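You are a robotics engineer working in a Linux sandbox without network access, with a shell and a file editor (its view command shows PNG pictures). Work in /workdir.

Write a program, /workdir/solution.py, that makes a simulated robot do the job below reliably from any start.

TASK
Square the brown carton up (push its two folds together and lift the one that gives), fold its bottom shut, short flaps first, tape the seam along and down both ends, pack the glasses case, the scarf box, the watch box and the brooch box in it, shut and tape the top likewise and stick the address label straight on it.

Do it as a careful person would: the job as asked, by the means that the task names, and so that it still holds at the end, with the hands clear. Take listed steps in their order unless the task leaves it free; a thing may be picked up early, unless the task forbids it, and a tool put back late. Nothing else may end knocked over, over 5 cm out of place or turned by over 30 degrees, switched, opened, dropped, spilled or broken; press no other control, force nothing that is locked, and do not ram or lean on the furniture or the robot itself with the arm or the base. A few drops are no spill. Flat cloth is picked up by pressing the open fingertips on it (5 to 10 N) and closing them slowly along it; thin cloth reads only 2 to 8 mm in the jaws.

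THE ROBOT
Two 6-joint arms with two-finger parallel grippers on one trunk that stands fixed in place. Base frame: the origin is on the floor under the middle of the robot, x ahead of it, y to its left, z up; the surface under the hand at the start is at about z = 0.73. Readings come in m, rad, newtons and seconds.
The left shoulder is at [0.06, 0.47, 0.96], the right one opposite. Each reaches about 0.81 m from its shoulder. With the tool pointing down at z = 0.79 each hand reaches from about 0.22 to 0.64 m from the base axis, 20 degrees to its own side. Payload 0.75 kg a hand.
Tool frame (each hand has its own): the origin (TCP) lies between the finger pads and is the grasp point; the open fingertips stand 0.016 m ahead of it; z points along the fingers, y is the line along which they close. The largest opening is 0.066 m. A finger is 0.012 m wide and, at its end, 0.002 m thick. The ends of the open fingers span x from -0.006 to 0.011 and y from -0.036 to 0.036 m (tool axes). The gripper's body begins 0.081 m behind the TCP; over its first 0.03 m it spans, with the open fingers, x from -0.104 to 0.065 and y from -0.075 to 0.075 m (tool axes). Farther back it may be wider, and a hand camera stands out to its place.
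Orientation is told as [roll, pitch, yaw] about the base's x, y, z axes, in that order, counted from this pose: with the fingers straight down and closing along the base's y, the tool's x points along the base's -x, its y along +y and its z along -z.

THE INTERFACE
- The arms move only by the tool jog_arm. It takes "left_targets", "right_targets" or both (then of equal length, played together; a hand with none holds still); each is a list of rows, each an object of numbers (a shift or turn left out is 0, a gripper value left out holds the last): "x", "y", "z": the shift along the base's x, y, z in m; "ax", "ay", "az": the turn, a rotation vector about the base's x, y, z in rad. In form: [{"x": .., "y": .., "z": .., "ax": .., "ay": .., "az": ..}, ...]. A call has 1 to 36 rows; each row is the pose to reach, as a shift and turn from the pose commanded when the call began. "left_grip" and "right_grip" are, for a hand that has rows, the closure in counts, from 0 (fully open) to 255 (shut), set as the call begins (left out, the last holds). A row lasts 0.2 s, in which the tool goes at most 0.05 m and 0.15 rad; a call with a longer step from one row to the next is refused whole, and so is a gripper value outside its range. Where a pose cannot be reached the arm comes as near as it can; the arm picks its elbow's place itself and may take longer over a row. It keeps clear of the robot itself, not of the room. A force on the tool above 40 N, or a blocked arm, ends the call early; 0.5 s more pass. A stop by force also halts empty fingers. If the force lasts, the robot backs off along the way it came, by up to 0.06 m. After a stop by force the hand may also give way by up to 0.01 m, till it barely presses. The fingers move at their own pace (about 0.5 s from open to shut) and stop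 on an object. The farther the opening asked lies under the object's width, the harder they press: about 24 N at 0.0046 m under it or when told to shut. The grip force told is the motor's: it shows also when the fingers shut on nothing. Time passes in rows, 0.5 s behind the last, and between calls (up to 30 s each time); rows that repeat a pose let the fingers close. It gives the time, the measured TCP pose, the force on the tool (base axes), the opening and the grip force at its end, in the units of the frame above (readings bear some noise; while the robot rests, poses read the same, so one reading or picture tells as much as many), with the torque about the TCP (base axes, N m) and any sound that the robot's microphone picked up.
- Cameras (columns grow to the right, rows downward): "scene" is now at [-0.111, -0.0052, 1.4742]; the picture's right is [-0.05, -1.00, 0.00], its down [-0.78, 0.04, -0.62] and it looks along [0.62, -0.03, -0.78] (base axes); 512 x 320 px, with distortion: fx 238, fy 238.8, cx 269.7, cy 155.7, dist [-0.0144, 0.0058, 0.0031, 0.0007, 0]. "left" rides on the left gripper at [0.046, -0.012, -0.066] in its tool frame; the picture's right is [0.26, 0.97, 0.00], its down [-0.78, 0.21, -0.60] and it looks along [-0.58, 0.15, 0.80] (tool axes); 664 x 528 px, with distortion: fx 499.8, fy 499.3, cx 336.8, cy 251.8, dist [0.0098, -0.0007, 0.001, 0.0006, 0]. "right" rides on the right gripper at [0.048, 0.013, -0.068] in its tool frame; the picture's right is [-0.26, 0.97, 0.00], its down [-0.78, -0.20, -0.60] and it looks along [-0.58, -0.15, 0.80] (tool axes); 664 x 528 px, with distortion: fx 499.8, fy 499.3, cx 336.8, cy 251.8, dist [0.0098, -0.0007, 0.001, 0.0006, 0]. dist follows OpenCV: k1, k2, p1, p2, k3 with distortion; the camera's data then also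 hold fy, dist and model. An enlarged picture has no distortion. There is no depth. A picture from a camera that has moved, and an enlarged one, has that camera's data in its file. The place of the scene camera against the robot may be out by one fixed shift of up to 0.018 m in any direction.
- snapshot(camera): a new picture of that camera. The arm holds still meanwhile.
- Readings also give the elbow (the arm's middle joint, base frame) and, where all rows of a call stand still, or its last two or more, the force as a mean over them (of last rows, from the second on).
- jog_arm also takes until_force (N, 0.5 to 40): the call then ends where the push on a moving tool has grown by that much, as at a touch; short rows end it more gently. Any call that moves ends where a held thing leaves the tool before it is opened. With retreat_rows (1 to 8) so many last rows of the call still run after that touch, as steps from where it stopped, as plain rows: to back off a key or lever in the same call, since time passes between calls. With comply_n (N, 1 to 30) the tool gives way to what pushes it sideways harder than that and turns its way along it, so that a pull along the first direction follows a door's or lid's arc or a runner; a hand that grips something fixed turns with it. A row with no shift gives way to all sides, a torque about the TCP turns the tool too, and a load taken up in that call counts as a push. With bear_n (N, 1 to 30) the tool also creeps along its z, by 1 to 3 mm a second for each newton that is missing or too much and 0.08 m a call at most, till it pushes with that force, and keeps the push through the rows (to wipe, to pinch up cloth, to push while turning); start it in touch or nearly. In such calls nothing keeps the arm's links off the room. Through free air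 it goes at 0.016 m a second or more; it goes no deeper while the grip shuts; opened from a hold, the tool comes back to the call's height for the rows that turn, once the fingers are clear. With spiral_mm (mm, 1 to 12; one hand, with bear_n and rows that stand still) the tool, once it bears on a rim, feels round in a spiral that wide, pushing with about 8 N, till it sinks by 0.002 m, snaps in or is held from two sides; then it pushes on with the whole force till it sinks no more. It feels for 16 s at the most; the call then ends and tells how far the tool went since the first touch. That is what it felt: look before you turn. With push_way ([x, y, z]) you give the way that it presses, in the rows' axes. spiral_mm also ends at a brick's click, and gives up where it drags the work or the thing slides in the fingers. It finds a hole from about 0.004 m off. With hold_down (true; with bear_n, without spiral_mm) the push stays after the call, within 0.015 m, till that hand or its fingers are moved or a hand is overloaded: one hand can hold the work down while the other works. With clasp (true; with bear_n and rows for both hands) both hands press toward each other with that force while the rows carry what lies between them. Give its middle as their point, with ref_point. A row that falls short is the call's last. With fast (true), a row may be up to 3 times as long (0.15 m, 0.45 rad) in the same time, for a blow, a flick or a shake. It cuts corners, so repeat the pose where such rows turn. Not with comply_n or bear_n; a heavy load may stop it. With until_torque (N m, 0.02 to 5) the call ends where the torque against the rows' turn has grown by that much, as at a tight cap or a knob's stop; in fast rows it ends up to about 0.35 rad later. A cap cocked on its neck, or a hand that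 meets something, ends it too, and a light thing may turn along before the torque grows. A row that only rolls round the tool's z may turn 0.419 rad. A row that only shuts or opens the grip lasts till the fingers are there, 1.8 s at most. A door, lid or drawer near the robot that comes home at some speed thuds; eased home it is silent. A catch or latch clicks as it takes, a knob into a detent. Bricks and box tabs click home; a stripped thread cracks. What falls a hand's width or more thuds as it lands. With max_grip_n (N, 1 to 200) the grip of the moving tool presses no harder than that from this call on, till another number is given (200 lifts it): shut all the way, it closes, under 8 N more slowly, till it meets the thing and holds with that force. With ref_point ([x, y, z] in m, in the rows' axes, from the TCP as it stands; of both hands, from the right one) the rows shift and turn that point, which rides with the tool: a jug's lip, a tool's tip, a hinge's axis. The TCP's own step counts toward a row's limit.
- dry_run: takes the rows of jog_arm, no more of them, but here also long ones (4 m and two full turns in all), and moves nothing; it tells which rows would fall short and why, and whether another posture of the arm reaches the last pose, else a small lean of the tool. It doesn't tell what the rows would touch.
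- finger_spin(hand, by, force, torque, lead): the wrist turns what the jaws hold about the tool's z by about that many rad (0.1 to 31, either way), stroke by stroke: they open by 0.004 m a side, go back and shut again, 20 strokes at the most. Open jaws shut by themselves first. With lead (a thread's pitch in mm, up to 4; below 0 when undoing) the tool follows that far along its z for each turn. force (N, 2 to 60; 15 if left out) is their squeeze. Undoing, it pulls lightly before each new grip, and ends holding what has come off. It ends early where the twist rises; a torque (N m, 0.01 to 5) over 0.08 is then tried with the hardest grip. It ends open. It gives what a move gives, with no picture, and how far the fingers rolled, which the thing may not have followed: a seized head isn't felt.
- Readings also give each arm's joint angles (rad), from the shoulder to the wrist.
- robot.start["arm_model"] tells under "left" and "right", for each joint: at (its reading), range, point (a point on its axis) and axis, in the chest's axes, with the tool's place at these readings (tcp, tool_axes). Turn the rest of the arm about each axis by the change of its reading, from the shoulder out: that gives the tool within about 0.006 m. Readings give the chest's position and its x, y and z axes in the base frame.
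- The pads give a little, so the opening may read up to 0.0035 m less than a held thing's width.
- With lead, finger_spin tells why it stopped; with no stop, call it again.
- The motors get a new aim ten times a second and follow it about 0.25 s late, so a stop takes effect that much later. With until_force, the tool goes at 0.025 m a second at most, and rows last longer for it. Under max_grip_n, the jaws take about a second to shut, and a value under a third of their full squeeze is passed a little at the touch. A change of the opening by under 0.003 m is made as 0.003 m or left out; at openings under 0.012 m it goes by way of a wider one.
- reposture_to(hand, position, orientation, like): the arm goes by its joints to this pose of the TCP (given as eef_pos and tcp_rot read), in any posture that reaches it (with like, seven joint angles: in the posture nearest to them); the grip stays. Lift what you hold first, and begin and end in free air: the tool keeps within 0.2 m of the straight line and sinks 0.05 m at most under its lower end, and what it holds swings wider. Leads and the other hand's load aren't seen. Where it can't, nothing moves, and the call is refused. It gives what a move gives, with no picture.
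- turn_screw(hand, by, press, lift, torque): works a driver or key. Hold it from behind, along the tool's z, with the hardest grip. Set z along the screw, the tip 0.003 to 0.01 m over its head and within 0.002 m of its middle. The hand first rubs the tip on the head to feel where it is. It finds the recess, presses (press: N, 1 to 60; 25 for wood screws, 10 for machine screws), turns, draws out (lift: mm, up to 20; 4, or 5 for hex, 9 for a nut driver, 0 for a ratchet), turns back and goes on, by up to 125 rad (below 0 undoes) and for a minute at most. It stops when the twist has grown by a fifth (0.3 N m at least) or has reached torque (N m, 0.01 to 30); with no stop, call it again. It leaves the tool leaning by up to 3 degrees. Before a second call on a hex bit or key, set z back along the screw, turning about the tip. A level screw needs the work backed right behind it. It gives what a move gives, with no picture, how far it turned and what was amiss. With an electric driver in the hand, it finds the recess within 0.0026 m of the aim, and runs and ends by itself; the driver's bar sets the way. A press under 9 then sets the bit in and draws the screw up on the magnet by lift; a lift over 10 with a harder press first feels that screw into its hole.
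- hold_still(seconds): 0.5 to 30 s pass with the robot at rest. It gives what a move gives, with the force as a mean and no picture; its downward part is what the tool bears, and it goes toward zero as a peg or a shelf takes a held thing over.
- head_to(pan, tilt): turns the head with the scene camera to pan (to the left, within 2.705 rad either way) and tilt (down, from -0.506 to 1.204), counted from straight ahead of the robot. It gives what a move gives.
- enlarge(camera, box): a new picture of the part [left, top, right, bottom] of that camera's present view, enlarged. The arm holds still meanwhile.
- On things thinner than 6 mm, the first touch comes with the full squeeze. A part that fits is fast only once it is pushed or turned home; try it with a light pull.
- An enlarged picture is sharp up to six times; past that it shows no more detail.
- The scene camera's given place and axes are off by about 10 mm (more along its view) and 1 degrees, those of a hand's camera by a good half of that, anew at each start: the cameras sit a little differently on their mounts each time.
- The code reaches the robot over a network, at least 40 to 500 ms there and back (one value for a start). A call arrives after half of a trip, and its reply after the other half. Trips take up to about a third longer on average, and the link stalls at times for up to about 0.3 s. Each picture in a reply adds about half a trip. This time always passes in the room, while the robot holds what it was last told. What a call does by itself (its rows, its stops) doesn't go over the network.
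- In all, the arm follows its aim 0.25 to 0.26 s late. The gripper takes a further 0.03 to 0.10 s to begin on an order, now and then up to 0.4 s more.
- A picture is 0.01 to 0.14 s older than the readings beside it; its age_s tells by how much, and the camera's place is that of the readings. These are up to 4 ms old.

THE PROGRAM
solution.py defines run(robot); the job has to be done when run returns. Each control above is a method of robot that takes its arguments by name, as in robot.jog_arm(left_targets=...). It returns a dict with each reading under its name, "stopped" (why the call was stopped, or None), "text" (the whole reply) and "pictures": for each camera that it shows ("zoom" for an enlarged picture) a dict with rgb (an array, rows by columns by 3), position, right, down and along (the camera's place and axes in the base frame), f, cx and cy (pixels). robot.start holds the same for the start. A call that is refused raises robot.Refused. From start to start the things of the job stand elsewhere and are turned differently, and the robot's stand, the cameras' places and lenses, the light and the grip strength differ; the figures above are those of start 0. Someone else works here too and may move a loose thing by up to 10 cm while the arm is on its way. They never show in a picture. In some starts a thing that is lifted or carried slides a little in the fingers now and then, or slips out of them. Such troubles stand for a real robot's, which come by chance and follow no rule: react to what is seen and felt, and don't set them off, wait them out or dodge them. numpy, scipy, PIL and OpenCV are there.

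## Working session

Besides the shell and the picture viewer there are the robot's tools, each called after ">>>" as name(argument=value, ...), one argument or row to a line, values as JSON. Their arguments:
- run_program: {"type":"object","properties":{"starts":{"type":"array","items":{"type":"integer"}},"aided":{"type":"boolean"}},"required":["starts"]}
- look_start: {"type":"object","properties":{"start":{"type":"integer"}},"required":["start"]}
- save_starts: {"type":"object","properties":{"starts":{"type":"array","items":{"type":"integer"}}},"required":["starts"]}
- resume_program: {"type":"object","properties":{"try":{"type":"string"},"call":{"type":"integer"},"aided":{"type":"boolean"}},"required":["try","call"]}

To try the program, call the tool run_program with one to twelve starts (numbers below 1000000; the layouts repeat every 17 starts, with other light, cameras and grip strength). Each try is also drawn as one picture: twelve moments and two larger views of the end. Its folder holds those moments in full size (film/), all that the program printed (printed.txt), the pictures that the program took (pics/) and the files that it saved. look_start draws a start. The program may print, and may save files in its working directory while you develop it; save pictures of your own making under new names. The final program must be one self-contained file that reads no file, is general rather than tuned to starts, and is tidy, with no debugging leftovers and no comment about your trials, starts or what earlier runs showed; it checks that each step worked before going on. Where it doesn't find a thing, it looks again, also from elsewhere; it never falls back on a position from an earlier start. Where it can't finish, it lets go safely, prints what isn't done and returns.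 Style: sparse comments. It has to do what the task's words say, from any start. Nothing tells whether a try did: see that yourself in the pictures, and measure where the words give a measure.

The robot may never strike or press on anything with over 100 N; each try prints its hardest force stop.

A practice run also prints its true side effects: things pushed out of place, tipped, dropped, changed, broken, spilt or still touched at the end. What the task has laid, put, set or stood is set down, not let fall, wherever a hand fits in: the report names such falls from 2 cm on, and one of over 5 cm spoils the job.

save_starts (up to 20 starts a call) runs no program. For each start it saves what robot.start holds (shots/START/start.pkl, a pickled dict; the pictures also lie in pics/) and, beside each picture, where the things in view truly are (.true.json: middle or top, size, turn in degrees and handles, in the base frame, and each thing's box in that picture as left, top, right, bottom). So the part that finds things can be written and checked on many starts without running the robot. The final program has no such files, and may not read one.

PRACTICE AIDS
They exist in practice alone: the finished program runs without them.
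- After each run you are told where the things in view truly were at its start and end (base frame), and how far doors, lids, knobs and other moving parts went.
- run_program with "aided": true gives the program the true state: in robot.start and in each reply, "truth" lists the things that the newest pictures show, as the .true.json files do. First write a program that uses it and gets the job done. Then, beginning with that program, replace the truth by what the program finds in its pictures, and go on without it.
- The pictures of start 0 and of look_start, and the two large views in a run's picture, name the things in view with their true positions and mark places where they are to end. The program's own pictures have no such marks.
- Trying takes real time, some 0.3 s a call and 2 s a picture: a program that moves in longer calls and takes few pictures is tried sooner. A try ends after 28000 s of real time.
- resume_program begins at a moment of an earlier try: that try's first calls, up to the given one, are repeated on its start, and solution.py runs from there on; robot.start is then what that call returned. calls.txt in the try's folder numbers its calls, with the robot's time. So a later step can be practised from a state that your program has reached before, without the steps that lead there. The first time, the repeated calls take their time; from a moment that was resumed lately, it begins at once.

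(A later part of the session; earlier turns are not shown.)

```bash
cd /workdir && cat src/45_things.py
```

```text
# The things of the job

LONG, SHORT, WALL, FLAP, BOARD = 0.24, 0.17, 0.101, 0.085, 0.0035
SIZES = {"glasses case": (0.145, 0.05, 0.036), "scarf box": (0.125, 0.052, 0.03),
         "watch box": (0.066, 0.054, 0.04), "brooch box": (0.05, 0.05, 0.028), "address label": (0.114, 0.076, 0.075)}
ITEMS = list(SIZES)[:4]
CARTON = "carton", "flaps"
FLAT, SQUARE = rad(2), rad(93)  # overbent walls come to rest a little past upright
CORNERS = vec([(a, b, c) for a in (-1, 1) for b in (-1, 1) for c in (-1, 1)])
RING = vec([heading(a) for a in np.arange(24) * np.pi / 12])


def rounded(half, radius):
    return np.vstack([CORNERS * (half - radius * cut) for cut in (*(1 - np.eye(3)), *(0.3 + 0.7 * np.eye(3)))])


class Sleeve:
    """The carton lying on its front wall: that wall's middle, the bearing of its left fold and how far it is opened."""

    name = "carton"

    def __init__(self, middle, yaw, angle):
        self.middle, self.yaw, self.angle = vec(middle[0], middle[1], TABLE), yaw, angle
        self.left, self.axis = heading(yaw), heading(yaw - np.pi / 2)
        self.rise = SHORT * (Z * np.sin(angle) - self.left * np.cos(angle))
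        self.centre = self.middle + self.rise / 2 + Z * BOARD

    def parts(self):
        low = [self.middle + self.left * s * (LONG / 2 + BOARD * np.sin(self.angle)) for s in (-1, 1)]
        return [prism(low + [p + self.rise + Z * 2 * BOARD for p in low], *[self.axis * s * (WALL / 2 + FLAP) for s in (-1, 1)])]

    def blocks(self):
        half = (LONG + abs(self.rise @ self.left)) / 2 + BOARD
        return dict.fromkeys(CARTON, block(self.centre, self.yaw, half, WALL / 2 + FLAP, TABLE + self.rise[2] + 2 * BOARD))

    def skin(self):
        """Points on its end walls and along its upper ridge."""
        return vec([self.middle + self.left * a * LONG / 2 + self.rise * t + self.axis * s * (WALL / 2 + FLAP) + Z * BOARD
                    for s in np.linspace(-1, 1, 10) for a, t in [(a, t) for a in (-1, 1) for t in (0, 0.2, 0.4, 0.7, 1)] + [(0, 0), (0, 1)]])


class Box:
    """The carton standing with an end up: middle, bearing of its long side and height of its rim.

    Its flaps, ahead, left, behind and right, are bent inward by so many degrees."""

    name = "carton"

    def __init__(self, middle, yaw, rim, flaps=(0, 0, 0, 0)):
        self.middle, self.yaw, self.rim, self.flaps = vec(middle[0], middle[1], 0), yaw, rim, vec(flaps)
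        self.along, self.across = heading(yaw), heading(yaw + np.pi / 2)

    def at(self, along, across, up=0.0):
        return self.middle + self.along * along + self.across * across + Z * (self.rim + up)

    def near_yaw(self, yaw):
        halves = int(round((yaw - self.yaw) / np.pi))
        return Box(self.middle, self.yaw + halves * np.pi, self.rim, np.roll(self.flaps, 2 * halves))

    def bent(self, short, long):
        return Box(self.middle, self.yaw, self.rim, (short, long, short, long))

    def folded(self, angles):
        return Box(self.middle, self.yaw, self.rim, [angles.get(k, a) for k, a in enumerate(self.flaps)])

    def parts(self):
        parts = [slab(self.middle, self.yaw, LONG + 2 * BOARD, SHORT + 2 * BOARD, TABLE, self.rim)]
        for k, a in enumerate(rad(self.flaps)):
            out, side = heading(self.yaw + k * np.pi / 2), heading(self.yaw + (k + 1) * np.pi / 2)
            depth, width = ((LONG, SHORT), (SHORT, LONG))[k % 2]
            hinge = self.at(0, 0, 0.004 * (k % 2 - 1)) + out * depth / 2
            edge = prism([hinge + side * s * (width / 2 - 0.002) for s in (-1, 1)], 0, BOARD * (out * np.cos(a) + Z * np.sin(a)))
            parts.append(prism(edge, 0, FLAP * (Z * np.cos(a) - out * np.sin(a))))
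        return parts

    def blocks(self):
        a = rad(self.flaps)
        tops, out = FLAP * np.cos(np.clip(a, -1, np.pi / 2)) + 0.005, FLAP * np.sin(np.clip(-a, 0, 1)) + 0.005
        return {"carton": block(self.middle, self.yaw, LONG / 2 + out[::2].max(), SHORT / 2 + 0.005, self.rim + tops.max()),
                "flaps": block(self.middle, self.yaw, LONG / 2 + 0.005, SHORT / 2 + out[1::2].max(), self.rim + tops[1::2].max())}


class Item:
    """A thing that lies on the table with its long side along yaw; for the label, on its feeder."""

    def __init__(self, name, middle, yaw, size=None):
        self.name, self.middle, self.yaw, self.size = name, vec(middle[0], middle[1], TABLE), yaw, size or SIZES[name]
        self.length, self.width, self.height = self.size
        self.period = np.pi / 2 if self.length == self.width else np.pi

    def moved(self, middle, yaw):
        return Item(self.name, middle, yaw, self.size)

    def skin(self):
        spots = vec([(u * self.length / 2, v * self.width / 2, 0.01) for u in np.linspace(-1, 1, 9) for v in (-1, 0, 1)])
        return self.middle + spots @ rz(self.yaw).T

    def parts(self, grow=0.0):
        half = vec(self.length, self.width, self.height * (self.name in ITEMS)) / 2 + grow
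        points = rounded(half, 0.012) if self.name == "glasses case" else CORNERS * half
        return [self.middle + Z * (self.height - half[2] + grow) + points @ rz(self.yaw).T]

    def block(self, grow=0.0):
        return block(self.middle, self.yaw, self.length / 2 + grow, self.width / 2 + grow, TABLE + self.height + grow)

    def blocks(self):
        if self.name in ITEMS:
            return {self.name: self.block()}
        return {self.name: self.block(0.004), "feeder": block(self.middle + heading(self.yaw) * 0.026, self.yaw, 0.06, 0.06, TABLE + self.height)}


# The tape gun's axes: u from handle to roller, v toward the roll, w along the roller; its origin is in the roller.

ROLLER = 0.0125
GUN_ROLL = prism(vec(-0.106, 0.061, 0) + 0.052 * RING, Z * 0.0245, -Z * 0.0245)
GUN_ROLLER = prism(ROLLER * RING[::2], Z * 0.024, -Z * 0.024)
GUN_STRIP = np.vstack([GUN_ROLLER, prism([(-0.105, 0.009, 0)], Z * 0.024, -Z * 0.024)])
GUN_HUB = vec(-0.106, 0.061, 0.024) + 0.0365 * RING
GUN_CORE = vec(-0.106, 0.061, 0.024) + 0.046 * RING
GUN_HANDLE = vec(-0.231, 0.037, 0) + rounded(vec(0.064, 0.011, 0.016), 0.004)


class Gun:
    """The tape gun lying on its side plate or, flipped, with that plate up."""

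    name = "tape gun"

    def __init__(self, middle, yaw, flipped=False):
        self.middle, self.yaw, self.flipped = vec(middle[0], middle[1], TABLE + 0.029 - 0.003 * flipped), yaw, flipped

    def at(self, points):
        return self.middle + (points - vec(-0.17, 0.045, 0)) @ (rz(self.yaw) @ rx(np.pi * self.flipped)).T

    def parts(self, *which):
        return [self.at(p) for p in which or (GUN_ROLL, GUN_HANDLE)]

    def blocks(self):
        return {name: block(self.at(vec(u, v, 0)), self.yaw + a * (-1) ** self.flipped, du, dv, TABLE + top) for name, u, v, a, du, dv, top in
                (("roll", -0.106, 0.061, 0, 0.053, 0.036, 0.058), ("roll's sides", -0.106, 0.061, 0, 0.036, 0.053, 0.058),
                 ("nose", -0.03, 0.022, -0.5, 0.05, 0.022, 0.058), ("handle", -0.231, 0.037, 0, 0.064, 0.012, 0.046))}


def carton_evidence(rig, view):
    """In the sun the table takes on a tinge of card and card may be too bright for the camera's red. Neither tells much."""
    found, rgb = evidence(rig, view, ["carton"], ["table", "white"]), cv2.GaussianBlur(view.rgb, (0, 0), 1.5)
    (_, blue, light), bare, size = np.moveaxis(tint(rgb), -1, 0), view.shares["table"] ** 2, (int(view.focal[0] / 4),) * 2
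    bright = light > cv2.blur(light * bare, size) / (cv2.blur(bare, size) + 1e-6) - 0.15
    tinged = bright & (cv2.GaussianBlur(card_mix(rig, view), (0, 0), 2) < 0.88 * rig.contrast)
    found[tinged] = np.minimum(found[tinged], 0)
    found[(rgb[..., 0] > 234) & (blue < rig.table_tint[view.name][1] - 0.06) & (found < 0.2)] = 0.2
    found[(rgb[..., 0] > 250) & (found < 0)] *= 0.15
    return found


def card_or_table(rig, view):
    return cv2.erode(sum(colour_shares(rig, view)[c] for c in ("carton", "table", "white")), np.ones((3, 3), np.uint8))


def slopes(image, blur):
    return np.dstack(np.gradient(cv2.GaussianBlur(image.astype(np.float32), (0, 0), blur)))


def card_edges(rig, view, found):
    """Evidence whose sum inside an outline tells how much of the outline lies on sharp edges that have the card inside."""
    plain, steps = cv2.erode(card_or_table(rig, view), None) > 0.5, slopes(np.log(view.rgb.mean(2) + 20), 1.2)
    size = np.linalg.norm(steps, axis=2) + 1e-6
    rise = (slopes(np.clip(card_mix(rig, view) / rig.contrast, -0.3, 1.5) + 0.4 * found, 4) * steps).sum(2) / size
    inward = steps * (plain * np.clip(size / 0.02 - 1, 0, 1) * np.tanh(rise / 0.025) / size)[..., None]
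    return -slopes(inward[..., 0], 2)[..., 0] - slopes(inward[..., 1], 2)[..., 1]


def spot_sleeve(rig, view, angles, demand=(0.84, 0.3)):
    """Fits the lying carton, flat, square or beginning at other angles, and takes the best fit.

    Its shadow can pass for a leaning wall, so another angle has to fit clearly better than square."""
    def build(x):
        return Sleeve(x, x[2], angle if angle in (FLAT, SQUARE) else max(x[3], FLAT))

    found, best, score = carton_evidence(rig, view), None, 0
    for angle in angles:
        for p in patches(view, found, TABLE + SHORT / 2 * np.sin(angle), 0.015)[:1]:
            sleeve = build(fit([(view, found, lambda x: build(x).parts())],
                               (p[0], p[1] + SHORT / 2 * np.cos(angle), np.pi / 2, angle), (0.02, 0.02, 0.25, 0.25), 26))
            match, seen = edge_match(view, found, sleeve.parts())
            worth = match + 0.025 * (angle == SQUARE)
            if worth > score and match > demand[0] and seen > demand[1]:
                best, score = sleeve, worth + 0.01
        if score > 0.975:
            break
    return best


def lines_along(rig, view, ends):
    """For each pixel, from 0 to 1, how clearly a line runs through it the same way as between these two points."""
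    steps = slopes(np.log(view.rgb.mean(2) + 20), 0.8) * (card_or_table(rig, view) > 0.3)[..., None]
    right, down = unit(np.diff(view.pixel(ends), axis=0)[0])
    return cv2.GaussianBlur(np.clip(abs(steps @ (right, -down)) / 0.03 - 0.3, 0, 1).astype(np.float32), (0, 0), 1.2)


def spread_angle(rig, view, box, side):
    """The angle of a long flap that leans outward, or None. Its edges tell, since its lit face may be as pale as the table."""
    angles = np.arange(-70, -25)
    hinge = box.at(0, side * SHORT / 2)
    tips = hinge + FLAP * (np.cos(rad(angles))[:, None] * Z - np.sin(rad(angles))[:, None] * side * box.across)
    end = box.along * (LONG / 2 - 0.002)
    long, far, near = [view.sample(np.linspace(a, b, 30, axis=1), lines_along(rig, view, [a[20], b[20]])).mean(1) for a, b in
                       ((tips - end, tips + end), (0 * tips + hinge + end, tips + end), (0 * tips + hinge - end, tips - end))]
    worth = (2 * long + far + near) / 4
    spread_angle.last = worth.max(), long[worth.argmax()], far[worth.argmax()], near[worth.argmax()], angles[worth.argmax()]  #dev
    return angles[worth.argmax()] if worth.max() > 0.4 else None


def on_lines(rig, view, box):
    """Sets the shut carton on the lines of its lid, its seam and its near end, which shade and sun do not shift."""
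    a, b, foot = -LONG / 2 - BOARD, SHORT / 2 + BOARD, TABLE - box.rim
    lines = [((a, y, BOARD), (-a, y, BOARD)) for y in (-b, 0, b)] + [((a, y, 0), (a, y, foot)) for y in (-b, b)] \
        + [((x, -b, z), (x, b, z)) for x, z in ((-a, BOARD), (a, 0), (a, foot))]
    moves = np.mgrid[-9:10, -12:13, -14:15].reshape(3, -1).T * (0.0015, 0.0015, 0.012)
    turns, worth = rz(box.near_yaw(0).yaw + moves[:, 2]).transpose(0, 2, 1), 0
    for ends in vec(lines):
        across = lines_along(rig, view, [box.near_yaw(0).at(*end) for end in ends])
        points = np.linspace(*ends, int(norm(ends[1] - ends[0]) / 0.005)) @ turns
        worth += view.sample(box.at(0, 0) + (moves * (1, 1, 0))[:, None] + points, across).sum(1)
    best = moves[worth.argmax()]
    return Box(box.middle + best, box.yaw + best[2], box.rim, box.flaps)


def spot_box(rig, view, guess, free, demand=(0.84, 0.3)):
    """Fits the carton's place and the free flaps, first near the guess and then farther off.

    Until its first flaps are down it stands out of square, which is fitted too."""
    def build(x):
        flaps = guess.flaps.copy()
        flaps[free] = x[3:3 + len(free)]
        return Box(x, x[2], guess.rim, flaps)

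    def shape(x):
        box = build(x)
        return [p + np.outer((p - box.middle) @ box.across, box.along) * x[-1] for p in box.parts()] if shear else box.parts()

    shear = [rad(4)] if guess.rim > LOW_RIM and guess.flaps.max() < 60 else []
    found, x = carton_evidence(rig, view), np.r_[guess.middle[:2], guess.yaw, guess.flaps[free], shear]
    sharp = found + 8 * card_edges(rig, view, found)
    for reach, layer in ((0.008, sharp), (0.03, found), (0.008, sharp)):
        spread = np.r_[reach, reach, reach * 6, [8] * len(free), [reach * 4] * len(shear)]
        x = fit([(view, layer, shape)], x, spread, 12 + 2 * len(x), stay=8)
        if min(edge_match(view, found, shape(x)) - vec(demand)) > 0:
            return on_lines(rig, view, build(x)) if view.name == "scene" and not free and guess.flaps.min() > 85 else build(x)
    return None


def bleached(rig, view, name):
    """Where the sun is too bright for the camera, pink turns white and yellow turns pale."""
    rgb = cv2.GaussianBlur(view.rgb, (0, 0), 0.7)
    if name == "brooch box":
        return (rgb[..., 0] > 250) & (rgb[..., 1] < 248) & (view.shares["white"] > 0.6)
    return (name == "scarf box") & (rgb[..., 1] > 238) & (tint(rgb)[..., 1] < rig.table_tint[view.name][1] - 0.07)


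def item_evidence(rig, view, name):
    """The item's colour, with the print on it filled in. The standing carton may hide some of it."""
    if name in ITEMS:
        found = evidence(rig, view, [name], ["table", "carton", "white"]) - 0.3 * evidence(rig, view, set(ITEMS) - {name}, [])
        found[bleached(rig, view, name)] = 0.7
        box = rig.things.get("carton")
        if isinstance(box, Box) and ((np.vstack(box.parts()) - view.place) @ view.axes[:, 2]).min() > 0.02:
            found[(outline(view, box.parts()) > 0) & (found < 0)] = 0
    else:
        bright = tint(view.rgb)[..., 2] > rig.table_tint[view.name][2] - 0.25
        found = np.where((evidence(rig, view, ["white"]) > 0) & bright, 1, -1).astype(np.float32)
    size = 2 * int(0.004 * view.focal[0] / (view.place[2] - TABLE)) + 3
    own = (found > 0.3).astype(np.uint8)
    return np.where(cv2.morphologyEx(own, cv2.MORPH_CLOSE, np.ones((size, size), np.uint8)) > own, np.float32(1), found)


def fit_item(view, found, guess, reach=0.005, stay=0.0):
    """The item, how well it fits and how much of it is seen, and by how much its size seems off."""
    def shape(x):
        return guess.moved(x, x[2]).parts(x[3])

    x = fit([(view, found, shape)], (*guess.middle[:2], guess.yaw, 0), (reach, reach, 24 * reach, 0.001), stay=stay)
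    return guess.moved(x, x[2]), likeness(view, found, shape(x)), abs(x[3]) * (1 if guess.name in ITEMS else 0.45)


def spot_item(rig, view, name):
    """Finds the best fit among the patches of the item's colour; failing a good one, also for the item on its side."""
    found, (length, width, height) = item_evidence(rig, view, name), SIZES[name]
    best, score = None, 0.8
    for size in [(length, width, height), (length, height, width)][:1 + (name in ITEMS)]:
        spots = patches(view, found, TABLE + size[2] * (0.7 if name in ITEMS else 1), length * width * 0.3)
        for p in [p for p in spots if p[0] < 0.69 or name not in ITEMS][:6]:
            guess = max((Item(name, p, a, size) for a in np.arange(-8, 8) * np.pi / 16),
                        key=lambda i: (found * outline(view, i.parts())).sum())
            item, (alike, seen), misfit = fit_item(view, found, guess)
            middle = outline(view, [slab(item.middle, item.yaw, 0.02, 0.02, TABLE + size[2], TABLE + size[2])]) > 0
            solid = name != "glasses case" or (middle.any() and found[middle].mean() > 0.7)
            if solid and seen > 0.6 and misfit < 0.003 and alike - 20 * misfit > score:
                best, score = item.moved(item.middle, wrap(item.yaw, np.pi)), alike - 20 * misfit
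        if score > 0.91:
            break
        score += 0.03
    return best


def spot_gun(rig, view, guess=None):
    """Fits the gun where it is guessed, or with its hub and handle on two red patches."""
    layers = [(view, evidence(rig, view, ["red", "tape"]), lambda x: Gun(x, x[2]).parts()),
              (view, evidence(rig, view, ["red"]), lambda x: Gun(x, x[2]).parts(GUN_HUB, GUN_HANDLE))]
    reds = patches(view, layers[1][1], TABLE + 0.045, 0.001)[:4]
    starts = [(*(a + b)[:2] / 2, bearing(a - b) - 0.19) for a in reds for b in reds if 0.08 < norm(a - b) < 0.17]
    for start in ([(*guess.middle[:2], guess.yaw)] if guess else []) + starts:
        x = fit(layers, start, (0.006, 0.006, 0.06))
        if min(min(likeness(v, found, shape(x)) - vec(0.8, 0.3)) for v, found, shape in layers) > 0:
            return Gun(x, x[2])
    return None


def spot_flipped_gun(rig, view):
    """The grey plate hides most of the hub, so the search begins at the handle."""
    def worth(x):
        return sum((found * outline(view, shape(x))).sum() for _, found, shape in layers)

    red = cv2.morphologyEx(evidence(rig, view, ["red"], ["table", "carton", "tape"]), cv2.MORPH_CLOSE, np.ones((5, 5), np.uint8))
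    layers = [(view, evidence(rig, view, ["red", "tape"], ["table"]), lambda x: Gun(x, x[2], True).parts()),
              (view, red, lambda x: Gun(x, x[2], True).parts(GUN_HUB * (1, 1, -1), GUN_HANDLE))]
    starts = [np.r_[(p + heading(a) * 0.07)[:2], a] for p in patches(view, red, TABLE + 0.03, 0.0012)[:4] for a in np.arange(32) * np.pi / 16]
    for start in sorted(starts, key=worth)[:-4:-1]:
        x = fit(layers, start, (0.008, 0.008, 0.1))
        scores = [likeness(view, red, Gun(x, x[2], True).parts(part)) for part in (GUN_HANDLE, GUN_HUB * (1, 1, -1))]
        print("flipped", x, vec(scores).ravel())  #dev
        if (vec(scores) > ((0.85, 0.4), (0.6, 0.08))).all():
            return Gun(x, x[2], True)
    return None


def spot_clutter(rig, view, known):
    """Blocks round whatever else is on the table. What reaches the back in the picture is upright, and stands on its near edge."""
    rest = 1 - cv2.dilate(outline(view, known), np.ones((7, 7), np.uint8))
    sunlit = (view.rgb[..., :2].min(2) > 240) & (view.rgb[..., 0] > 250) & (off_table(rig, view)[..., 1] < 0.14)
    bare = (evidence(rig, view, ["table", "carton"]) > 0.2) | sunlit
    grid = plane(vec(rig.edge + 0.02, -0.56, TABLE + 0.008), X * 0.004, Y * 0.004, 145, 280)
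    taken = (view.sample(grid, (rest * ~bare).astype(np.uint8)) > 0) & view.sees(grid)
    taken = cv2.morphologyEx(taken.astype(np.uint8), cv2.MORPH_OPEN, np.ones((3, 3), np.uint8))
    blocks = {}
    for k, contour in enumerate(cv2.findContours(taken, cv2.RETR_EXTERNAL, cv2.CHAIN_APPROX_NONE)[0]):
        rows = contour[:, 0, 1]
        tall = rows.max() == len(taken) - 1
        if tall:
            foot = contour[rows < rows.min() + 22]
            contour = np.vstack([foot, foot + np.int32((0, 30))])
        (col, row), (width, depth), angle = cv2.minAreaRect(contour)
        if width * depth > 60:
            blocks[f"clutter {k}"] = block(grid[0, 0] + 0.004 * vec(row, col, 0), -rad(angle), depth * 0.002, width * 0.002,
                                           TABLE + (0.26 if tall else 0.028))
    return blocks


def keep(rig, thing):
    rig.blocks.update(thing.blocks())
    rig.things[thing.name] = thing
    return thing


def find_carton(rig, spot, point, times, free):
    """A carton that is out of square or half hidden fits less well, so each further look asks a little less."""
    demands = itertools.chain([(0.84, 0.3), (0.81, 0.3) if free else (0.74, 0.18), (0.78, 0.3)], itertools.repeat((0.74, 0.25)))
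    return keep(rig, rig.search("carton", lambda view: spot(view, next(demands)), point, times, free))


def find_sleeve(rig, point, angles, free=()):
    return find_carton(rig, lambda view, demand: spot_sleeve(rig, view, angles, demand), point, 2.6, free)


def find_box(rig, guess, flaps=(), free=()):
    return find_carton(rig, lambda view, demand: spot_box(rig, view, guess, list(flaps), demand), guess.at(0, 0, -0.03), 2.4, free)


def find_item(rig, name, point=vec(0.43, 0.13, TABLE), free=()):
    rough = rig.search(name, lambda view: spot_item(rig, view, name), point, 3, free)
    return keep(rig, spot_item(rig, rig.zoom(rough.middle + Z * rough.height, 6), name) or rough)


def find_gun(rig, point=vec(0.45, -0.55, TABLE), free=()):
    return keep(rig, rig.search("tape gun", lambda view: spot_gun(rig, view), point, 3.2, free))


def review_items(rig):
    """Brings the places of the items that still lie on the table up to date, as far as they are in view."""
    view = rig.zoom(vec(0.45, 0.1, TABLE), 2.8)
    for name in set(ITEMS) & set(rig.things):
        keep(rig, spot_item(rig, view, name) or rig.things[name])


def apart(a, b):
    """How far a thing's outline has moved."""
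    return norm(a.middle - b.middle) + 0.08 * abs(wrap(a.yaw - b.yaw, np.pi))


def approach(thing, hover, find, within=0.006):
    """Brings the hands over a thing and looks again, until it is still where they are."""
    hover(thing)
    for _ in range(4):
        before, thing = thing, find(thing)
        hover(thing)
        if apart(before, thing) < within:
            return thing
    raise Failed("the thing does not stay where it is seen")


def take_stock(rig):
    """Calibrates the arms and cameras, and finds everything on the table."""
    views, spots = [], None
    for shift in (0, 0.12):
        views += survey(rig, shift)
        spots = calibrate(rig, views)
        if spots is not None:
            break
    else:
        raise Failed("the cameras do not agree on what they see")
    rig.table_tint = {name: table_tint([v for v in views if v.name == name]) for name in rig.askew}
    view = rig.zoom(vec(0.45, -0.02, TABLE), 1.7)
    rig.contrast = card_contrast(rig, view)
    rig.edge = table_edge(rig, view)
    sleeve = find_sleeve(rig, vec(0.43, -0.22, TABLE), (FLAT, SQUARE), HANDS)
    things = [rig.search(name, lambda v: spot_item(rig, v, name), vec(0.45 if name in ITEMS else 0.68, 0.13, TABLE), 2.8, HANDS)
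              for name in SIZES]
    logo = block(sleeve.middle - sleeve.left * SHORT, sleeve.yaw, 0.075, 0.03, TABLE + 0.0135)
    level(rig, views + [view], spots, [logo] + [t.block() for t in things])
    things = [keep(rig, t) for t in things] + [find_sleeve(rig, sleeve.centre, (FLAT, SQUARE), HANDS), find_gun(rig, free=HANDS)]
    feeder = rig.blocks["feeder"]
    known = [p for t in things for p in t.parts()] + things[-1].parts(GUN_STRIP) + [slab(feeder, feeder[2], 0.125, 0.125, TABLE, feeder[5])]
    rig.blocks.update(spot_clutter(rig, view, known))
    rig.blocks["back"] = block((rig.edge + 1.68, 0), 0, 1, 3, 2)
    del rig.blocks["unseen"]
```

```bash
cd /workdir && cat src/60_tape.py src/90_job.py
```

```text
# Taping

GUN_GRIP, GUN_TAIL, GUN_MIDDLE = vec((-0.2, 0.037, -0.0115), (-0.24, 0.037, 0), (-0.12, 0.05, 0))
GUN_WEIGHT, GUN_IN_HAND = 3.0, (ry(rad(-42)) @ DOWN @ rz(np.pi)).T @ rx(rad(-8.5))
GUN_EDGE = np.linspace((-0.17, 0.0465, 0.019), (-0.226, 0.0485, 0.019), 100)
GUN_BALLS = vec((0, 0, 0, 0.03), (-0.05, 0.02, 0, 0.03), (-0.106, 0.061, 0, 0.06), (-0.2, 0.037, 0, 0.022), (-0.28, 0.037, 0, 0.022))
UPRIGHT, STEEP = 86, 75
END, TOP, DEPTH = LONG / 2 + BOARD + ROLLER, BOARD + ROLLER, 0.058
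BESIDE = -0.005, 0.06, BOARD + 0.004


def hold_gun(rig, origin, axes):
    rig.gun = origin, axes
    rig.load["right"] = [np.c_[origin + GUN_BALLS[:, :3] @ axes.T, GUN_BALLS[:, 3]]]
    rig.weight["right"] = GUN_WEIGHT, origin + axes @ GUN_MIDDLE


def slipped(hold, droop=0.0, aside=0.0, rock=0.0):
    """The gun's origin and axes in the hand after it has turned about the grip and slid."""
    origin, axes = hold
    turned = axes @ turn(vec(0, droop, rock))
    return origin + axes @ (GUN_GRIP + Z * aside) - turned @ GUN_GRIP, turned


def spot_rock(view, pose):
    """The handle rocks between the jaws. The hand's own camera sees its edge, and so by how much the nose is up."""
    steps = cv2.Sobel(cv2.GaussianBlur(np.sqrt(view.rgb.astype(np.float32)), (0, 0), 1.5), cv2.CV_32F, 1, 0)
    rocks, sides = [a.ravel() for a in np.meshgrid(rad(np.arange(-10, 12, 0.25)), np.arange(-0.006, 0.006, 0.0001))]
    edges = (GUN_EDGE - GUN_GRIP) @ rz(-rocks) + sides[:, None, None] * Y
    worth = view.sample(pose[0] + edges @ (pose[1] @ GUN_IN_HAND).T, np.minimum(np.linalg.norm(steps, axis=2), 4)).mean(1)
    spot_rock.last = worth.max(), sides[worth.argmax()], view.pixel(pose[0] + edges[worth.argmax()] @ (pose[1] @ GUN_IN_HAND).T)  #dev
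    return rocks[worth > worth.max() - 0.1].mean() if worth.max() > 2 else None


def gun_arc(gun, grip, angles, skew):
    """The hand on the gun's handle while this is raised about the nose, and then lifted off."""
    nose = gun.at(X * 0.005) * (1, 1, 0) + Z * TABLE
    points = [nose + turn(heading(gun.yaw + np.pi / 2) * rad(a)) @ (gun.at(grip) - nose) for a in angles]
    return [(p, rz(gun.yaw + rad(skew) + np.pi) @ DOWN) for p in points + [points[-1] + Z * 0.04]]


def gun_way(gun):
    """Where the wrist cannot roll far enough, the jaws close askew and turn the gun."""
    for skews in ((0, -4, 4, -8, 8), (-11, 11, -14, 14)):
        way = roomiest("right", [gun_arc(gun, GUN_GRIP, (0, 7, 15, 25, 35, 45), skew) for skew in skews], 0.12)
        if min(slack("right", pose) for pose in way) > -0.02:
            break
    return way


def handy(gun):
    return not gun.flipped and min(slack("right", pose) for pose in gun_way(gun)) > -0.02


def homeward(gun, home):
    """Ways to raise the gun by its tail until it hangs, and to lay it down at home. The leaning hand decides to which side."""
    options = []
    for first, pull, skew in itertools.product((8, 20, 32), (0, 0.5, 1), (0, 180)):
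        up = gun_arc(gun, GUN_TAIL, range(0, 76, 15), skew)
        up = [tip_at(p + (up[0][0] - p) * (pull, pull, 0) - Z * 0.004, R) for p, R in up]
        arc = gun_arc(home, GUN_TAIL, range(0, 76, 15), skew + 180 * gun.flipped)
        down = [tip_at(p - Z * 0.002, turn(heading(home.yaw - np.pi / 2) * rad(lean)) @ R)
                for (p, R), lean in zip(arc + arc[-1:], (0, 0, 0, 10, 20, 32, 32, first))]
        options.append((up, down[::-1]))
    return max(options, key=lambda ways: min(0.15, *[slack("right", pose) for pose in ways[0] + ways[1]]))


def grasp_handle(rig, pose):
    rig.line("right", (pose[0] + Z * 0.035, pose[1]), speed=0.02)
    rig.settle("right")
    rig.line("right", pose, speed=0.01)
    if abs(rig.grip("right", 0, rest=6, max_grip_n=12) - 0.021) > 0.006:
        raise Failed("the jaws are not on the handle")


def bring_gun_home(rig, gun):
    up, down = homeward(gun, rig.home)
    grasp_handle(rig, up[0])
    rig.weight["right"] = GUN_WEIGHT, np.zeros(3)
    rig.line("right", *up[1:], speed=0.012)
    rig.load["right"] = [vec((0, 0, 0.13, 0.08), (0, 0, 0.22, 0.05))]
    rig.note("hanging")
    rig.go("right", down[0], pace=0.5)
    rig.note("hanging")
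    rig.load["right"], rig.weight["right"] = (), (GUN_WEIGHT / 2, np.zeros(3))
    for way in (down[1:], down[::-1] + down, down[::-1] + down):
        rig.line("right", *way, speed=0.01, rest=1)
        view = rig.zoom(rig.home.middle, 3.2)
        if likeness(view, evidence(rig, view, ["red", "tape"], ["table"]), rig.home.parts(GUN_ROLL))[0] > 0.2:
            break
    rig.weight["right"] = 0.0, np.zeros(3)
    rig.grip("right", 0.05, max_grip_n=200)
    rig.shift("right", Z * 0.08, speed=0.02)
    keep(rig, rig.home)


def fetch_gun(rig):
    """In a light grip the gun's nose stays down as the handle is raised, until the handle rests against the gripper's body."""
    def hover(gun):
        p, R = gun_way(gun)[0] if handy(gun) or not rig.home else homeward(gun, rig.home)[0][0]
        rig.go("right", (p + Z * 0.09, R), grip=0.055)

    def find(gun):
        return keep(rig, rig.search("tape gun", lambda view: spot_gun(rig, view, gun) or spot_flipped_gun(rig, view), gun.middle, 3.2, ["right"]))

    def take(way):
        grasp_handle(rig, way[0])
        rig.weight["right"] = GUN_WEIGHT / 2, np.zeros(3)
        rig.line("right", *way[1:-1], (way[-2][0] + Z * 0.008, way[-2][1]), speed=0.012)
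        rig.grip("right", 0, rest=6, max_grip_n=200)
        hold_gun(rig, *slipped((GUN_IN_HAND @ -GUN_GRIP, GUN_IN_HAND), aside=0.009))
        rig.line("right", way[-1], speed=0.02)
        if not holding(rig, "right"):
            raise Failed("the tape gun has left the hand")

    for _ in range(5):
        gun = approach(rig.things["tape gun"], hover, find)
        rig.home = rig.home or next(filter(handy, (Gun(gun.middle - X * back, gun.yaw) for back in np.arange(0, 0.12, 0.025))), gun)
        try:
            if handy(gun):
                return take(gun_way(gun))
            bring_gun_home(rig, gun)
        except Failed as trouble:
            print("Taking the tape gun again:", trouble)
            rig.gun = None
            rig.withdraw("right")
    raise Failed("the tape gun cannot be taken")


def put_gun_back(rig):
    """Sets the sunken nose down first and lays the handle down round it."""
    way = gun_way(keep(rig, rig.home))[::-1]
    rig.go("right", way[0], pace=0.6)
    rig.line("right", way[1], speed=0.01)
    rig.weight["right"] = 0.0, np.zeros(3)
    rig.line("right", *way[2:], speed=0.01, rest=1, max_grip_n=12)
    rig.grip("right", 0.05, max_grip_n=200)
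    rig.load["right"], rig.gun = (), None
    rig.shift("right", Z * 0.08, speed=0.02)


def beside_seam(rig, box):
    """The left hand over, on and pressing on the left flap, out of the gun's way, and the opening that keeps both tips on it.

    It turns toward the robot and stands steeper as far as its reach and the things beside the carton ask."""
    def poses(turned, tilt):
        way, point = heading(box.yaw + rad(turned - 90)), box.at(*BESIDE)
        R = facing(slanted(way, tilt), way)
        return [pressing("left", tip_at(point + Z * up, R), -Z * press, point) for up, press in ((0.04, 0), (0, 0), (0, 9))]

    def worth(option):
        way = poses(*option)
        return (min(0.18, *[slack("left", pose) for pose in way]) + 10 * min(0.02, clearance("left", way[1], rig.others(*CARTON)))
                - 0.001 * (option[0] - option[1]))

    turned, tilt = max(itertools.product((17, 24, 31, 38, 45), (50, 46)), key=worth)
    print("   beside", turned, tilt, round(worth((17, 50)), 2), round(worth((turned, tilt)), 2), box.middle)  #dev
    return poses(turned, tilt), min(FULL, 0.022 / np.sin(rad(turned)))


class Taping:
    """Rolls tape up the far end, along the seam and down the near end. The left hand holds the flaps until the tape does."""

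    def __init__(self, rig, astride):
        self.rig, self.box, self.astride = rig, rig.things["carton"].near_yaw(0), astride
        self.aside, self.force, self.rock, self.lean, self.skew = 0.0, 1.0, 0.0, 0.0, 0.0

    def pose(self, along, up, pitch=STEEP, ahead=0.0, press=0.0):
        """The roller on the seam's line and the gun's nose down by pitch."""
        box = self.box
        push = (box.along * ahead - Z * press) * self.force
        gun = rz(self.skew) @ facing(self.lean * Z - box.across, box.along * np.cos(rad(pitch)) - Z * np.sin(rad(pitch)))
        origin, axes = slipped(self.rig.gun, rock=self.rock)
        point, R = box.at(along, self.aside, up), gun @ axes.T
        return pressing("right", (point - R @ origin, R), push, point)

    def roll(self, *steps, speed=0.006, **options):
        self.rig.line("right", *[self.pose(*s) for s in steps], speed=speed, swing=0.06, **options)

    def where(self):
        p, R = self.rig.pose("right")
        return (p + R @ slipped(self.rig.gun, rock=self.rock)[0] - self.box.at(0, 0)) @ rz(self.box.yaw)

    def see_gun(self, spread):
        """Fits how the gun sits in the hand. Neither the tape on the carton nor the roll's card core tells anything."""
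        def shape(x, parts=(GUN_ROLL, GUN_HANDLE, GUN_STRIP)):
            origin, axes = slipped(rig.gun, *x, self.rock)
            return [p + (origin + part @ axes.T) @ R.T for part in parts]

        rig, box = self.rig, self.box
        if not holding(rig, "right"):
            raise Failed("the tape gun has left the hand")
        p, R = rig.pose("right")
        view = rig.zoom(shape((0, 0))[0].mean(0), 3.6)
        strip = outline(view, [slab(box.middle, box.yaw, LONG + 0.012, 0.052, box.rim - 0.05, box.rim + BOARD)])
        found = evidence(rig, view, ["red", "tape"]) - strip * evidence(rig, view, ["tape"], [])
        for reach in (1, 3):
            x = fit([(view, found, shape)], np.zeros(2), vec(spread) * reach, stay=60)
            match, seen = edge_match(view, found * (1 - outline(view, shape(x, [GUN_CORE]))), shape(x, [GUN_ROLL]))
            print(f"   hold {np.degrees(x[0]):.1f} {x[1] * 1000:.1f} match {match:.2f} {seen:.2f}", end="")  #dev
            if match > 0.72 and seen > 0.15 and abs(x).max() < 0.3:
                hold_gun(rig, *slipped(rig.gun, *x))
                return True
        return False

    def look(self):
        """The gun hides the carton's far end, so only a shift across the seam is believed."""
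        with contextlib.suppress(Failed):
            box = find_box(self.rig, self.box)
            self.box = keep(self.rig, Box(box.at((self.box.middle - box.middle) @ box.along, 0), box.yaw, box.rim, box.flaps))
        self.see_gun((0.025, 0.0003))
        gshow(self)

    def see_rock(self):
        """Tells whether the gun has rocked since the last look."""
        before, seen = self.rock, spot_rock(self.rig.look("right"), self.rig.pose("right"))
        self.rock = before if seen is None else seen
        print(f"   r {np.degrees(self.rock):.1f}/{spot_rock.last[0]:.1f}", end="")  #dev
        return abs(self.rock - before) > rad(1.5)

    def arrive(self):
        for along in (0.12, 0.09, 0.06):
            self.rig.go("right", self.pose(along, 0.09), pace=0.6)
            self.see_rock()
            if self.see_gun((0.06, 0.007)):
                gshow(self, "arrived")
                return
        raise Failed("the tape gun is not seen in the hand")

    def come_to(self, *steps):
        """Brings the roller through free air to a place just off the carton."""
        self.roll(*steps, speed=0.012, rest=1)
        self.see_rock()
        self.roll(steps[-1])
        self.rig.settle("right")
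        gshow(self, "pre")

    def correct(self, error):
        """The roller is so far, in the carton's axes, from where it was thought to be."""
        origin, axes = self.rig.gun
        hold_gun(self.rig, origin + rz(self.box.yaw) @ error @ self.rig.pose("right")[1], axes)

    def bear(self, along, up, pitch, ahead, press):
        """Presses the roller on the carton, and learns from where it comes to rest how far it is from the hand."""
        out, sunk = unit((-ahead, 0, press)), 0.0
        for _ in range(10):
            self.roll((along, up, pitch, ahead, press), rest=1)
            rocked = self.see_rock()
            miss = np.clip((self.where() - (along, 0, up)) @ out, -0.005, 0.01)
            self.correct(-out * miss)
            sunk -= miss
            print(f"   give {miss * 1000:.1f}", end="")  #dev
            if sunk > 0.022:
                break
            if abs(miss) < 0.002 and not rocked:
                return
            if rocked and ahead > 0:
                self.roll((along - 0.002, self.where()[2], pitch), (along - 0.002, up, pitch))
        raise Failed("the roller does not come to bear on the carton")

    def bear_on_line(self, along, up=TOP, pitch=STEEP, ahead=0, press=5):
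        """The roller is eased and set right if it has run off the seam's line."""
        self.bear(along, up, pitch, ahead, press)
        self.look()
        if abs(self.where()[1] - self.aside) > 0.004:
            self.roll((along, up, pitch), (along - 0.003 * np.sign(ahead), up + 0.003 * np.sign(press), pitch), rest=1)
            self.rig.settle("right")
            self.roll((along, up, pitch))
            self.bear(along, up, pitch, ahead, press)
            gshow(self, "righted")

    def far_end(self):
        self.come_to((END + 0.018, 0.04, UPRIGHT), (END + 0.018, -DEPTH, UPRIGHT))
        self.bear_on_line(END, -DEPTH, UPRIGHT, -3.5, 0)
        self.bear(END, -0.032, UPRIGHT - 2, -3.5, 0)
        self.roll((END, -0.004, UPRIGHT - 4, -3.5), speed=0.005, rest=1)
        gshow(self, "up")
        self.roll((END + 0.004, 0.002), (END, TOP + 0.018), speed=0.01)

    def left_off(self):
        """How far the left fingertips are from their place beside the seam, in the carton's axes."""
        return (self.rig.tip("left") - self.box.at(*BESIDE)) @ rz(self.box.yaw)

    def lift_left(self):
        p, R = self.rig.pose("left")
        if norm(self.left_off()) < 0.1:
            self.rig.line("left", (p, R), (p + Z * 0.04 + self.box.across * 0.015, R), speed=0.015)

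    def make_way(self):
        rig, box = self.rig, self.box
        if self.astride:
            rig.line("left", on_seam(box, HOLD), on_seam(box, HOLD - 0.01, 0.02, 0.03), on_seam(box, HOLD - 0.03, 0.1, 0.05), speed=0.02)
        else:
            self.lift_left()
        self.astride = False
        way, opening = beside_seam(rig, box)
        rig.go("left", way[0], grip=opening)
        rig.settle("left")
        rig.line("left", *way[1:], speed=0.01)

    def seam(self):
        """Tells whether it got to the end."""
        stops, rips = (0.105, 0.075, 0.03, -0.02, -0.075, -0.125), self.rig.rips
        self.come_to((stops[0], TOP + 0.018))
        for here, there in zip(stops, stops[1:]):
            self.bear_on_line(here)
            if self.astride and there < 0:
                if self.rig.rips == rips:
                    self.roll((here, TOP), (here, TOP + 0.08))
                    return False
                self.make_way()
            self.roll((there, TOP, STEEP, 0, 5))
        return True

    def leave_top(self):
        self.roll((-END + 0.004, TOP - 0.002, STEEP, 0, 2), (-END - 0.016, 0.014))
        self.rig.settle("right")
        self.look()
        print("   left at", (self.left_off() * 1000).round())  #dev
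        if abs(self.left_off()[1:]).max() > 0.014:
            self.make_way()
        mark(self.rig, "off")

    def near_end(self):
        """The jaws bear the push best if the gun lies as flat as the robot's platform allows, and leans and turns against the gripper.

        Weak jaws bear little more than the tape needs, so the push grows only while no tape is heard to come off the roll."""
        rig, high = self.rig, self.box.rim > LOW_RIM
        pitches = (12, 20) if high else (28, 33)
        pitch, push = [np.interp(rig.now["right_grip_force"], (21, 25), span) for span in (pitches, (2.4, 3.1))]
        self.lean, self.skew = 0.28, rad(12 if high else 14)
        V = getattr(rig, "variant", {}); self.lean, self.skew, pitch, push = V.get("lean", self.lean), rad(V.get("skew", np.degrees(self.skew))), V.get("pitch", pitch), V.get("push", push); print("   near", V, rig.now["right_grip_force"], pitch, push)  #dev
        stops, most = (0.01, 0.034, DEPTH), push + 0.7
        self.come_to((-END - 0.022, 0.012, pitch), (-END - 0.022, -stops[0], pitch))
        self.correct(X * 0.005)
        self.bear(-END, -stops[0], pitch, push, 0)
        gshow(self, "wall")
        for here, there in zip(stops, stops[1:]):
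            rips = rig.rips
            self.bear(-END, -there, pitch, push, 0)
            gshow(self, "wall")
            while rig.rips == rips and push < most:
                push += 0.4
                self.roll((-END, -there, pitch), (-END, -here, pitch))
                for depth in (here, there):
                    self.bear(-END, -depth, pitch, push, 0)
                    gshow(self, "wall")
        self.roll((-END - 0.015, -DEPTH + 0.005, pitches[1]), (-END - 0.03, 0.02, pitches[1]), (-END - 0.035, 0.06, 45), speed=0.012)

    def strip(self, far, top, near):
        self.rock = self.lean = self.skew = 0.0
        self.arrive()
        if far:
            self.far_end()
        if top and not self.seam():
            return
        if near and not top:
            self.come_to((0.05, 0.06), (-0.09, 0.06), (-0.09, TOP + 0.018))
            self.bear_on_line(-0.09)
        if near:
            self.leave_top()
            self.near_end()
        else:
            self.rig.shift("right", Z * 0.08, speed=0.012)


def taped(view, middles, across):
    """Which of these spots on a wall show tape: the colour changes sharply at both its edges."""
    def colour(offset):
        spots = vec([[m + Z * a + across * (offset + b) for a in np.linspace(-0.004, 0.004, 5) for b in (-0.002, 0, 0.002)] for m in middles])
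        return np.log(np.median(view.sample(spots), 1) + 4.0)

    steps = [[colour(shift + side * 0.018) - colour(shift + side * 0.03) for side in (-1, 1)] for shift in np.linspace(-0.009, 0.009, 7)]
    contrast = np.linalg.norm(steps, axis=-1).min(1).max(0)
    print("   cells", contrast.round(2))  #dev
    return contrast > 0.12


def seam_taped(rig, box):
    """Which stretches of the seam, from the near end on, show tape."""
    spots = [box.at(a, b, BOARD) for a in np.linspace(-0.108, 0.108, 10) for b in (-0.012, -0.006, 0.006, 0.012)]
    view = rig.zoom(box.at(-0.02, 0), 3.2)
    shares = view.sample(vec(spots).reshape(10, 4, 3), evidence(rig, view, ["tape"], ["carton", "table"])).mean(1)
    print("   cells", shares.round(1))  #dev
    return shares > 0.2


def end_taped(rig, box, end):
    """The far end is out of the scene camera's view, so the right hand goes and looks."""
    spots = [box.at(end * (LONG / 2 + BOARD), 0, -depth) for depth in np.linspace(0.01, 0.049 if end < 0 else 0.043, 3)]
    if end < 0:
        view = rig.zoom(spots[1], 4)
    else:
        view = rig.peer("right", spots[1], [box.at(*at) for at in ((0.21, 0, 0.12), (0.19, -0.03, 0.14), (0.19, -0.08, 0.13),
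                                                                    (0.19, -0.12, 0.1), (0.17, -0.1, 0.12), (0.16, -0.07, 0.14))])
    if view: rig.walls = getattr(rig, "walls", []) + [view.sample(plane(box.at(end * (LONG / 2 + BOARD), .07, .015), -Z * .0005, -box.across * .0005, 200, 280))]; cv2.imwrite("walls.png", np.hstack(rig.walls)[..., ::-1])  #dev
    return taped(view, spots, box.across) if view else np.ones(3, bool)


def tape_seam(rig, astride):
    """Lays a strip, and more tape wherever a bare spot shows."""
    taping, far, top, near = Taping(rig, astride), *np.zeros((3, 3), bool)
    for taping.aside, taping.force in ((0.002, 1), (0.004, 1.15), (-0.004, 1.2), (0.008, 1.25)):
        if not taping.astride:
            taping.make_way()
        fetch_gun(rig)
        taping.box = find_box(rig, taping.box)
        mark(rig, "gun")
        taping.strip(not far.all(), not top.all(), not near.all())
        put_gun_back(rig)
        box = taping.box = find_box(rig, taping.box)
        far = far if far.all() else end_taped(rig, box, 1)
        top, near = seam_taped(rig, box) & (not taping.astride), end_taped(rig, box, -1)
        if far.all() and top.all() and near.all():
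            break
    if not (far[:2].all() and top.all() and near[:2].all()):
        raise Failed("the tape does not cover the seam and both ends")
    taping.lift_left()
    rig.home = None


# The job. Each step begins by looking, so that it can be done again after a hitch.


def stand(rig):
    review_items(rig)
    if isinstance(rig.things["carton"], Sleeve):
        square_up(rig)
        stand_on_top(rig, rig.things["carton"], free_place(rig, 0.41, -0.18, 90, HIGH_RIM))
    find_box(rig, rig.things["carton"], free=HANDS)


def swing_bottom(rig):
    rig.park("left")
    box = rig.things["carton"].near_yaw(rad(125))
    slide(rig, box, free_place(rig, 0.4, -0.16, 158, HIGH_RIM, play=0.02), (0, 1 if box.flaps[1] < 40 else -1))


def swing_top(rig):
    rig.park("left")
    slide(rig, rig.things["carton"].near_yaw(0), free_place(rig, 0.42, -0.155, -22, LOW_RIM, play=0.015), (-1, 0))


def seal(rig, packed):
    box = rig.things["carton"].near_yaw(0)
    held = box.flaps.min() > 80 and seam_taped(rig, find_box(rig, box, free=HANDS)).sum() > 3
    if not packed and np.ptp(box.flaps[1::2]) > 40 and find_box(rig, box, [box.flaps.argmin()], HANDS).flaps.min() < 14:
        swing_bottom(rig)
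    if not held:
        fold_long_flaps(rig, packed)
    tape_seam(rig, not held)
    rig.park(*HANDS)
    rig.note("taped", 3)


def turn_up(rig):
    """The carton has the same outline either way up, so the tape tells whether it has turned."""
    review_items(rig)
    if rig.things["carton"].rim > LOW_RIM:
        turn_over(rig, rig.things["carton"].near_yaw(0), free_place(rig, 0.42, -0.21, -5, LOW_RIM))
    box = find_box(rig, rig.things["carton"], free=HANDS)
    unturned = Box(box.middle, box.yaw, HIGH_RIM).bent(90, 90)
    if seam_taped(rig, unturned).sum() > 6:
        keep(rig, unturned)
        raise Failed("the carton has not turned over")


STEPS = [("find the things", take_stock),
         ("square the carton up", square_up),
         ("stand it on its top", stand),
         ("fold the bottom's short flaps", lambda rig: fold_short_flaps(rig, False)),
         ("turn it for taping", swing_bottom),
         ("shut and tape the bottom", lambda rig: seal(rig, False)),
         ("turn it upright", turn_up),
         ("spread the top's long flaps", splay_long_flaps),
         ("pack the four things", pack),
         ("turn it for taping", swing_top),
         ("fold the top's short flaps", lambda rig: fold_short_flaps(rig, True)),
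         ("shut and tape the top", lambda rig: seal(rig, True)),
         ("stick the label on", stick_label)]


def make_safe(rig):
    """Lays the tape gun back, lets go of the rest and parks the hands."""
    for _ in range(3):
        if rig.gun and holding(rig, "right"):
            with contextlib.suppress(Failed):
                rig.resync("right")
                rig.shift("right", Z * (0.05 if rig.aim["right"][0][2] < 1.15 else -0.05), speed=0.015)
            with contextlib.suppress(Failed):
                put_gun_back(rig)
    rig.gun = None
    for hand in HANDS[::-1]:
        with contextlib.suppress(Failed):
            rig.withdraw(hand)


def attempt(rig, step):
    for _ in range(3):
        try:
            step(rig)
            return True
        except (Failed, rig.robot.Refused) as trouble:
            print("Trouble:", trouble)
            print([f"{f.name}:{f.lineno}" for f in __import__("traceback").extract_tb(trouble.__traceback__)[1:]])  #dev
            rig.note("trouble")
            make_safe(rig)
    return False


def run(robot):
    rig = Rig(robot)
    for n, (_, step) in enumerate(STEPS):
        if not attempt(rig, step):
            print("Not done:", "; ".join(name for name, _ in STEPS[n:]))
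            return
    print("The carton is packed, taped and labelled.")
```

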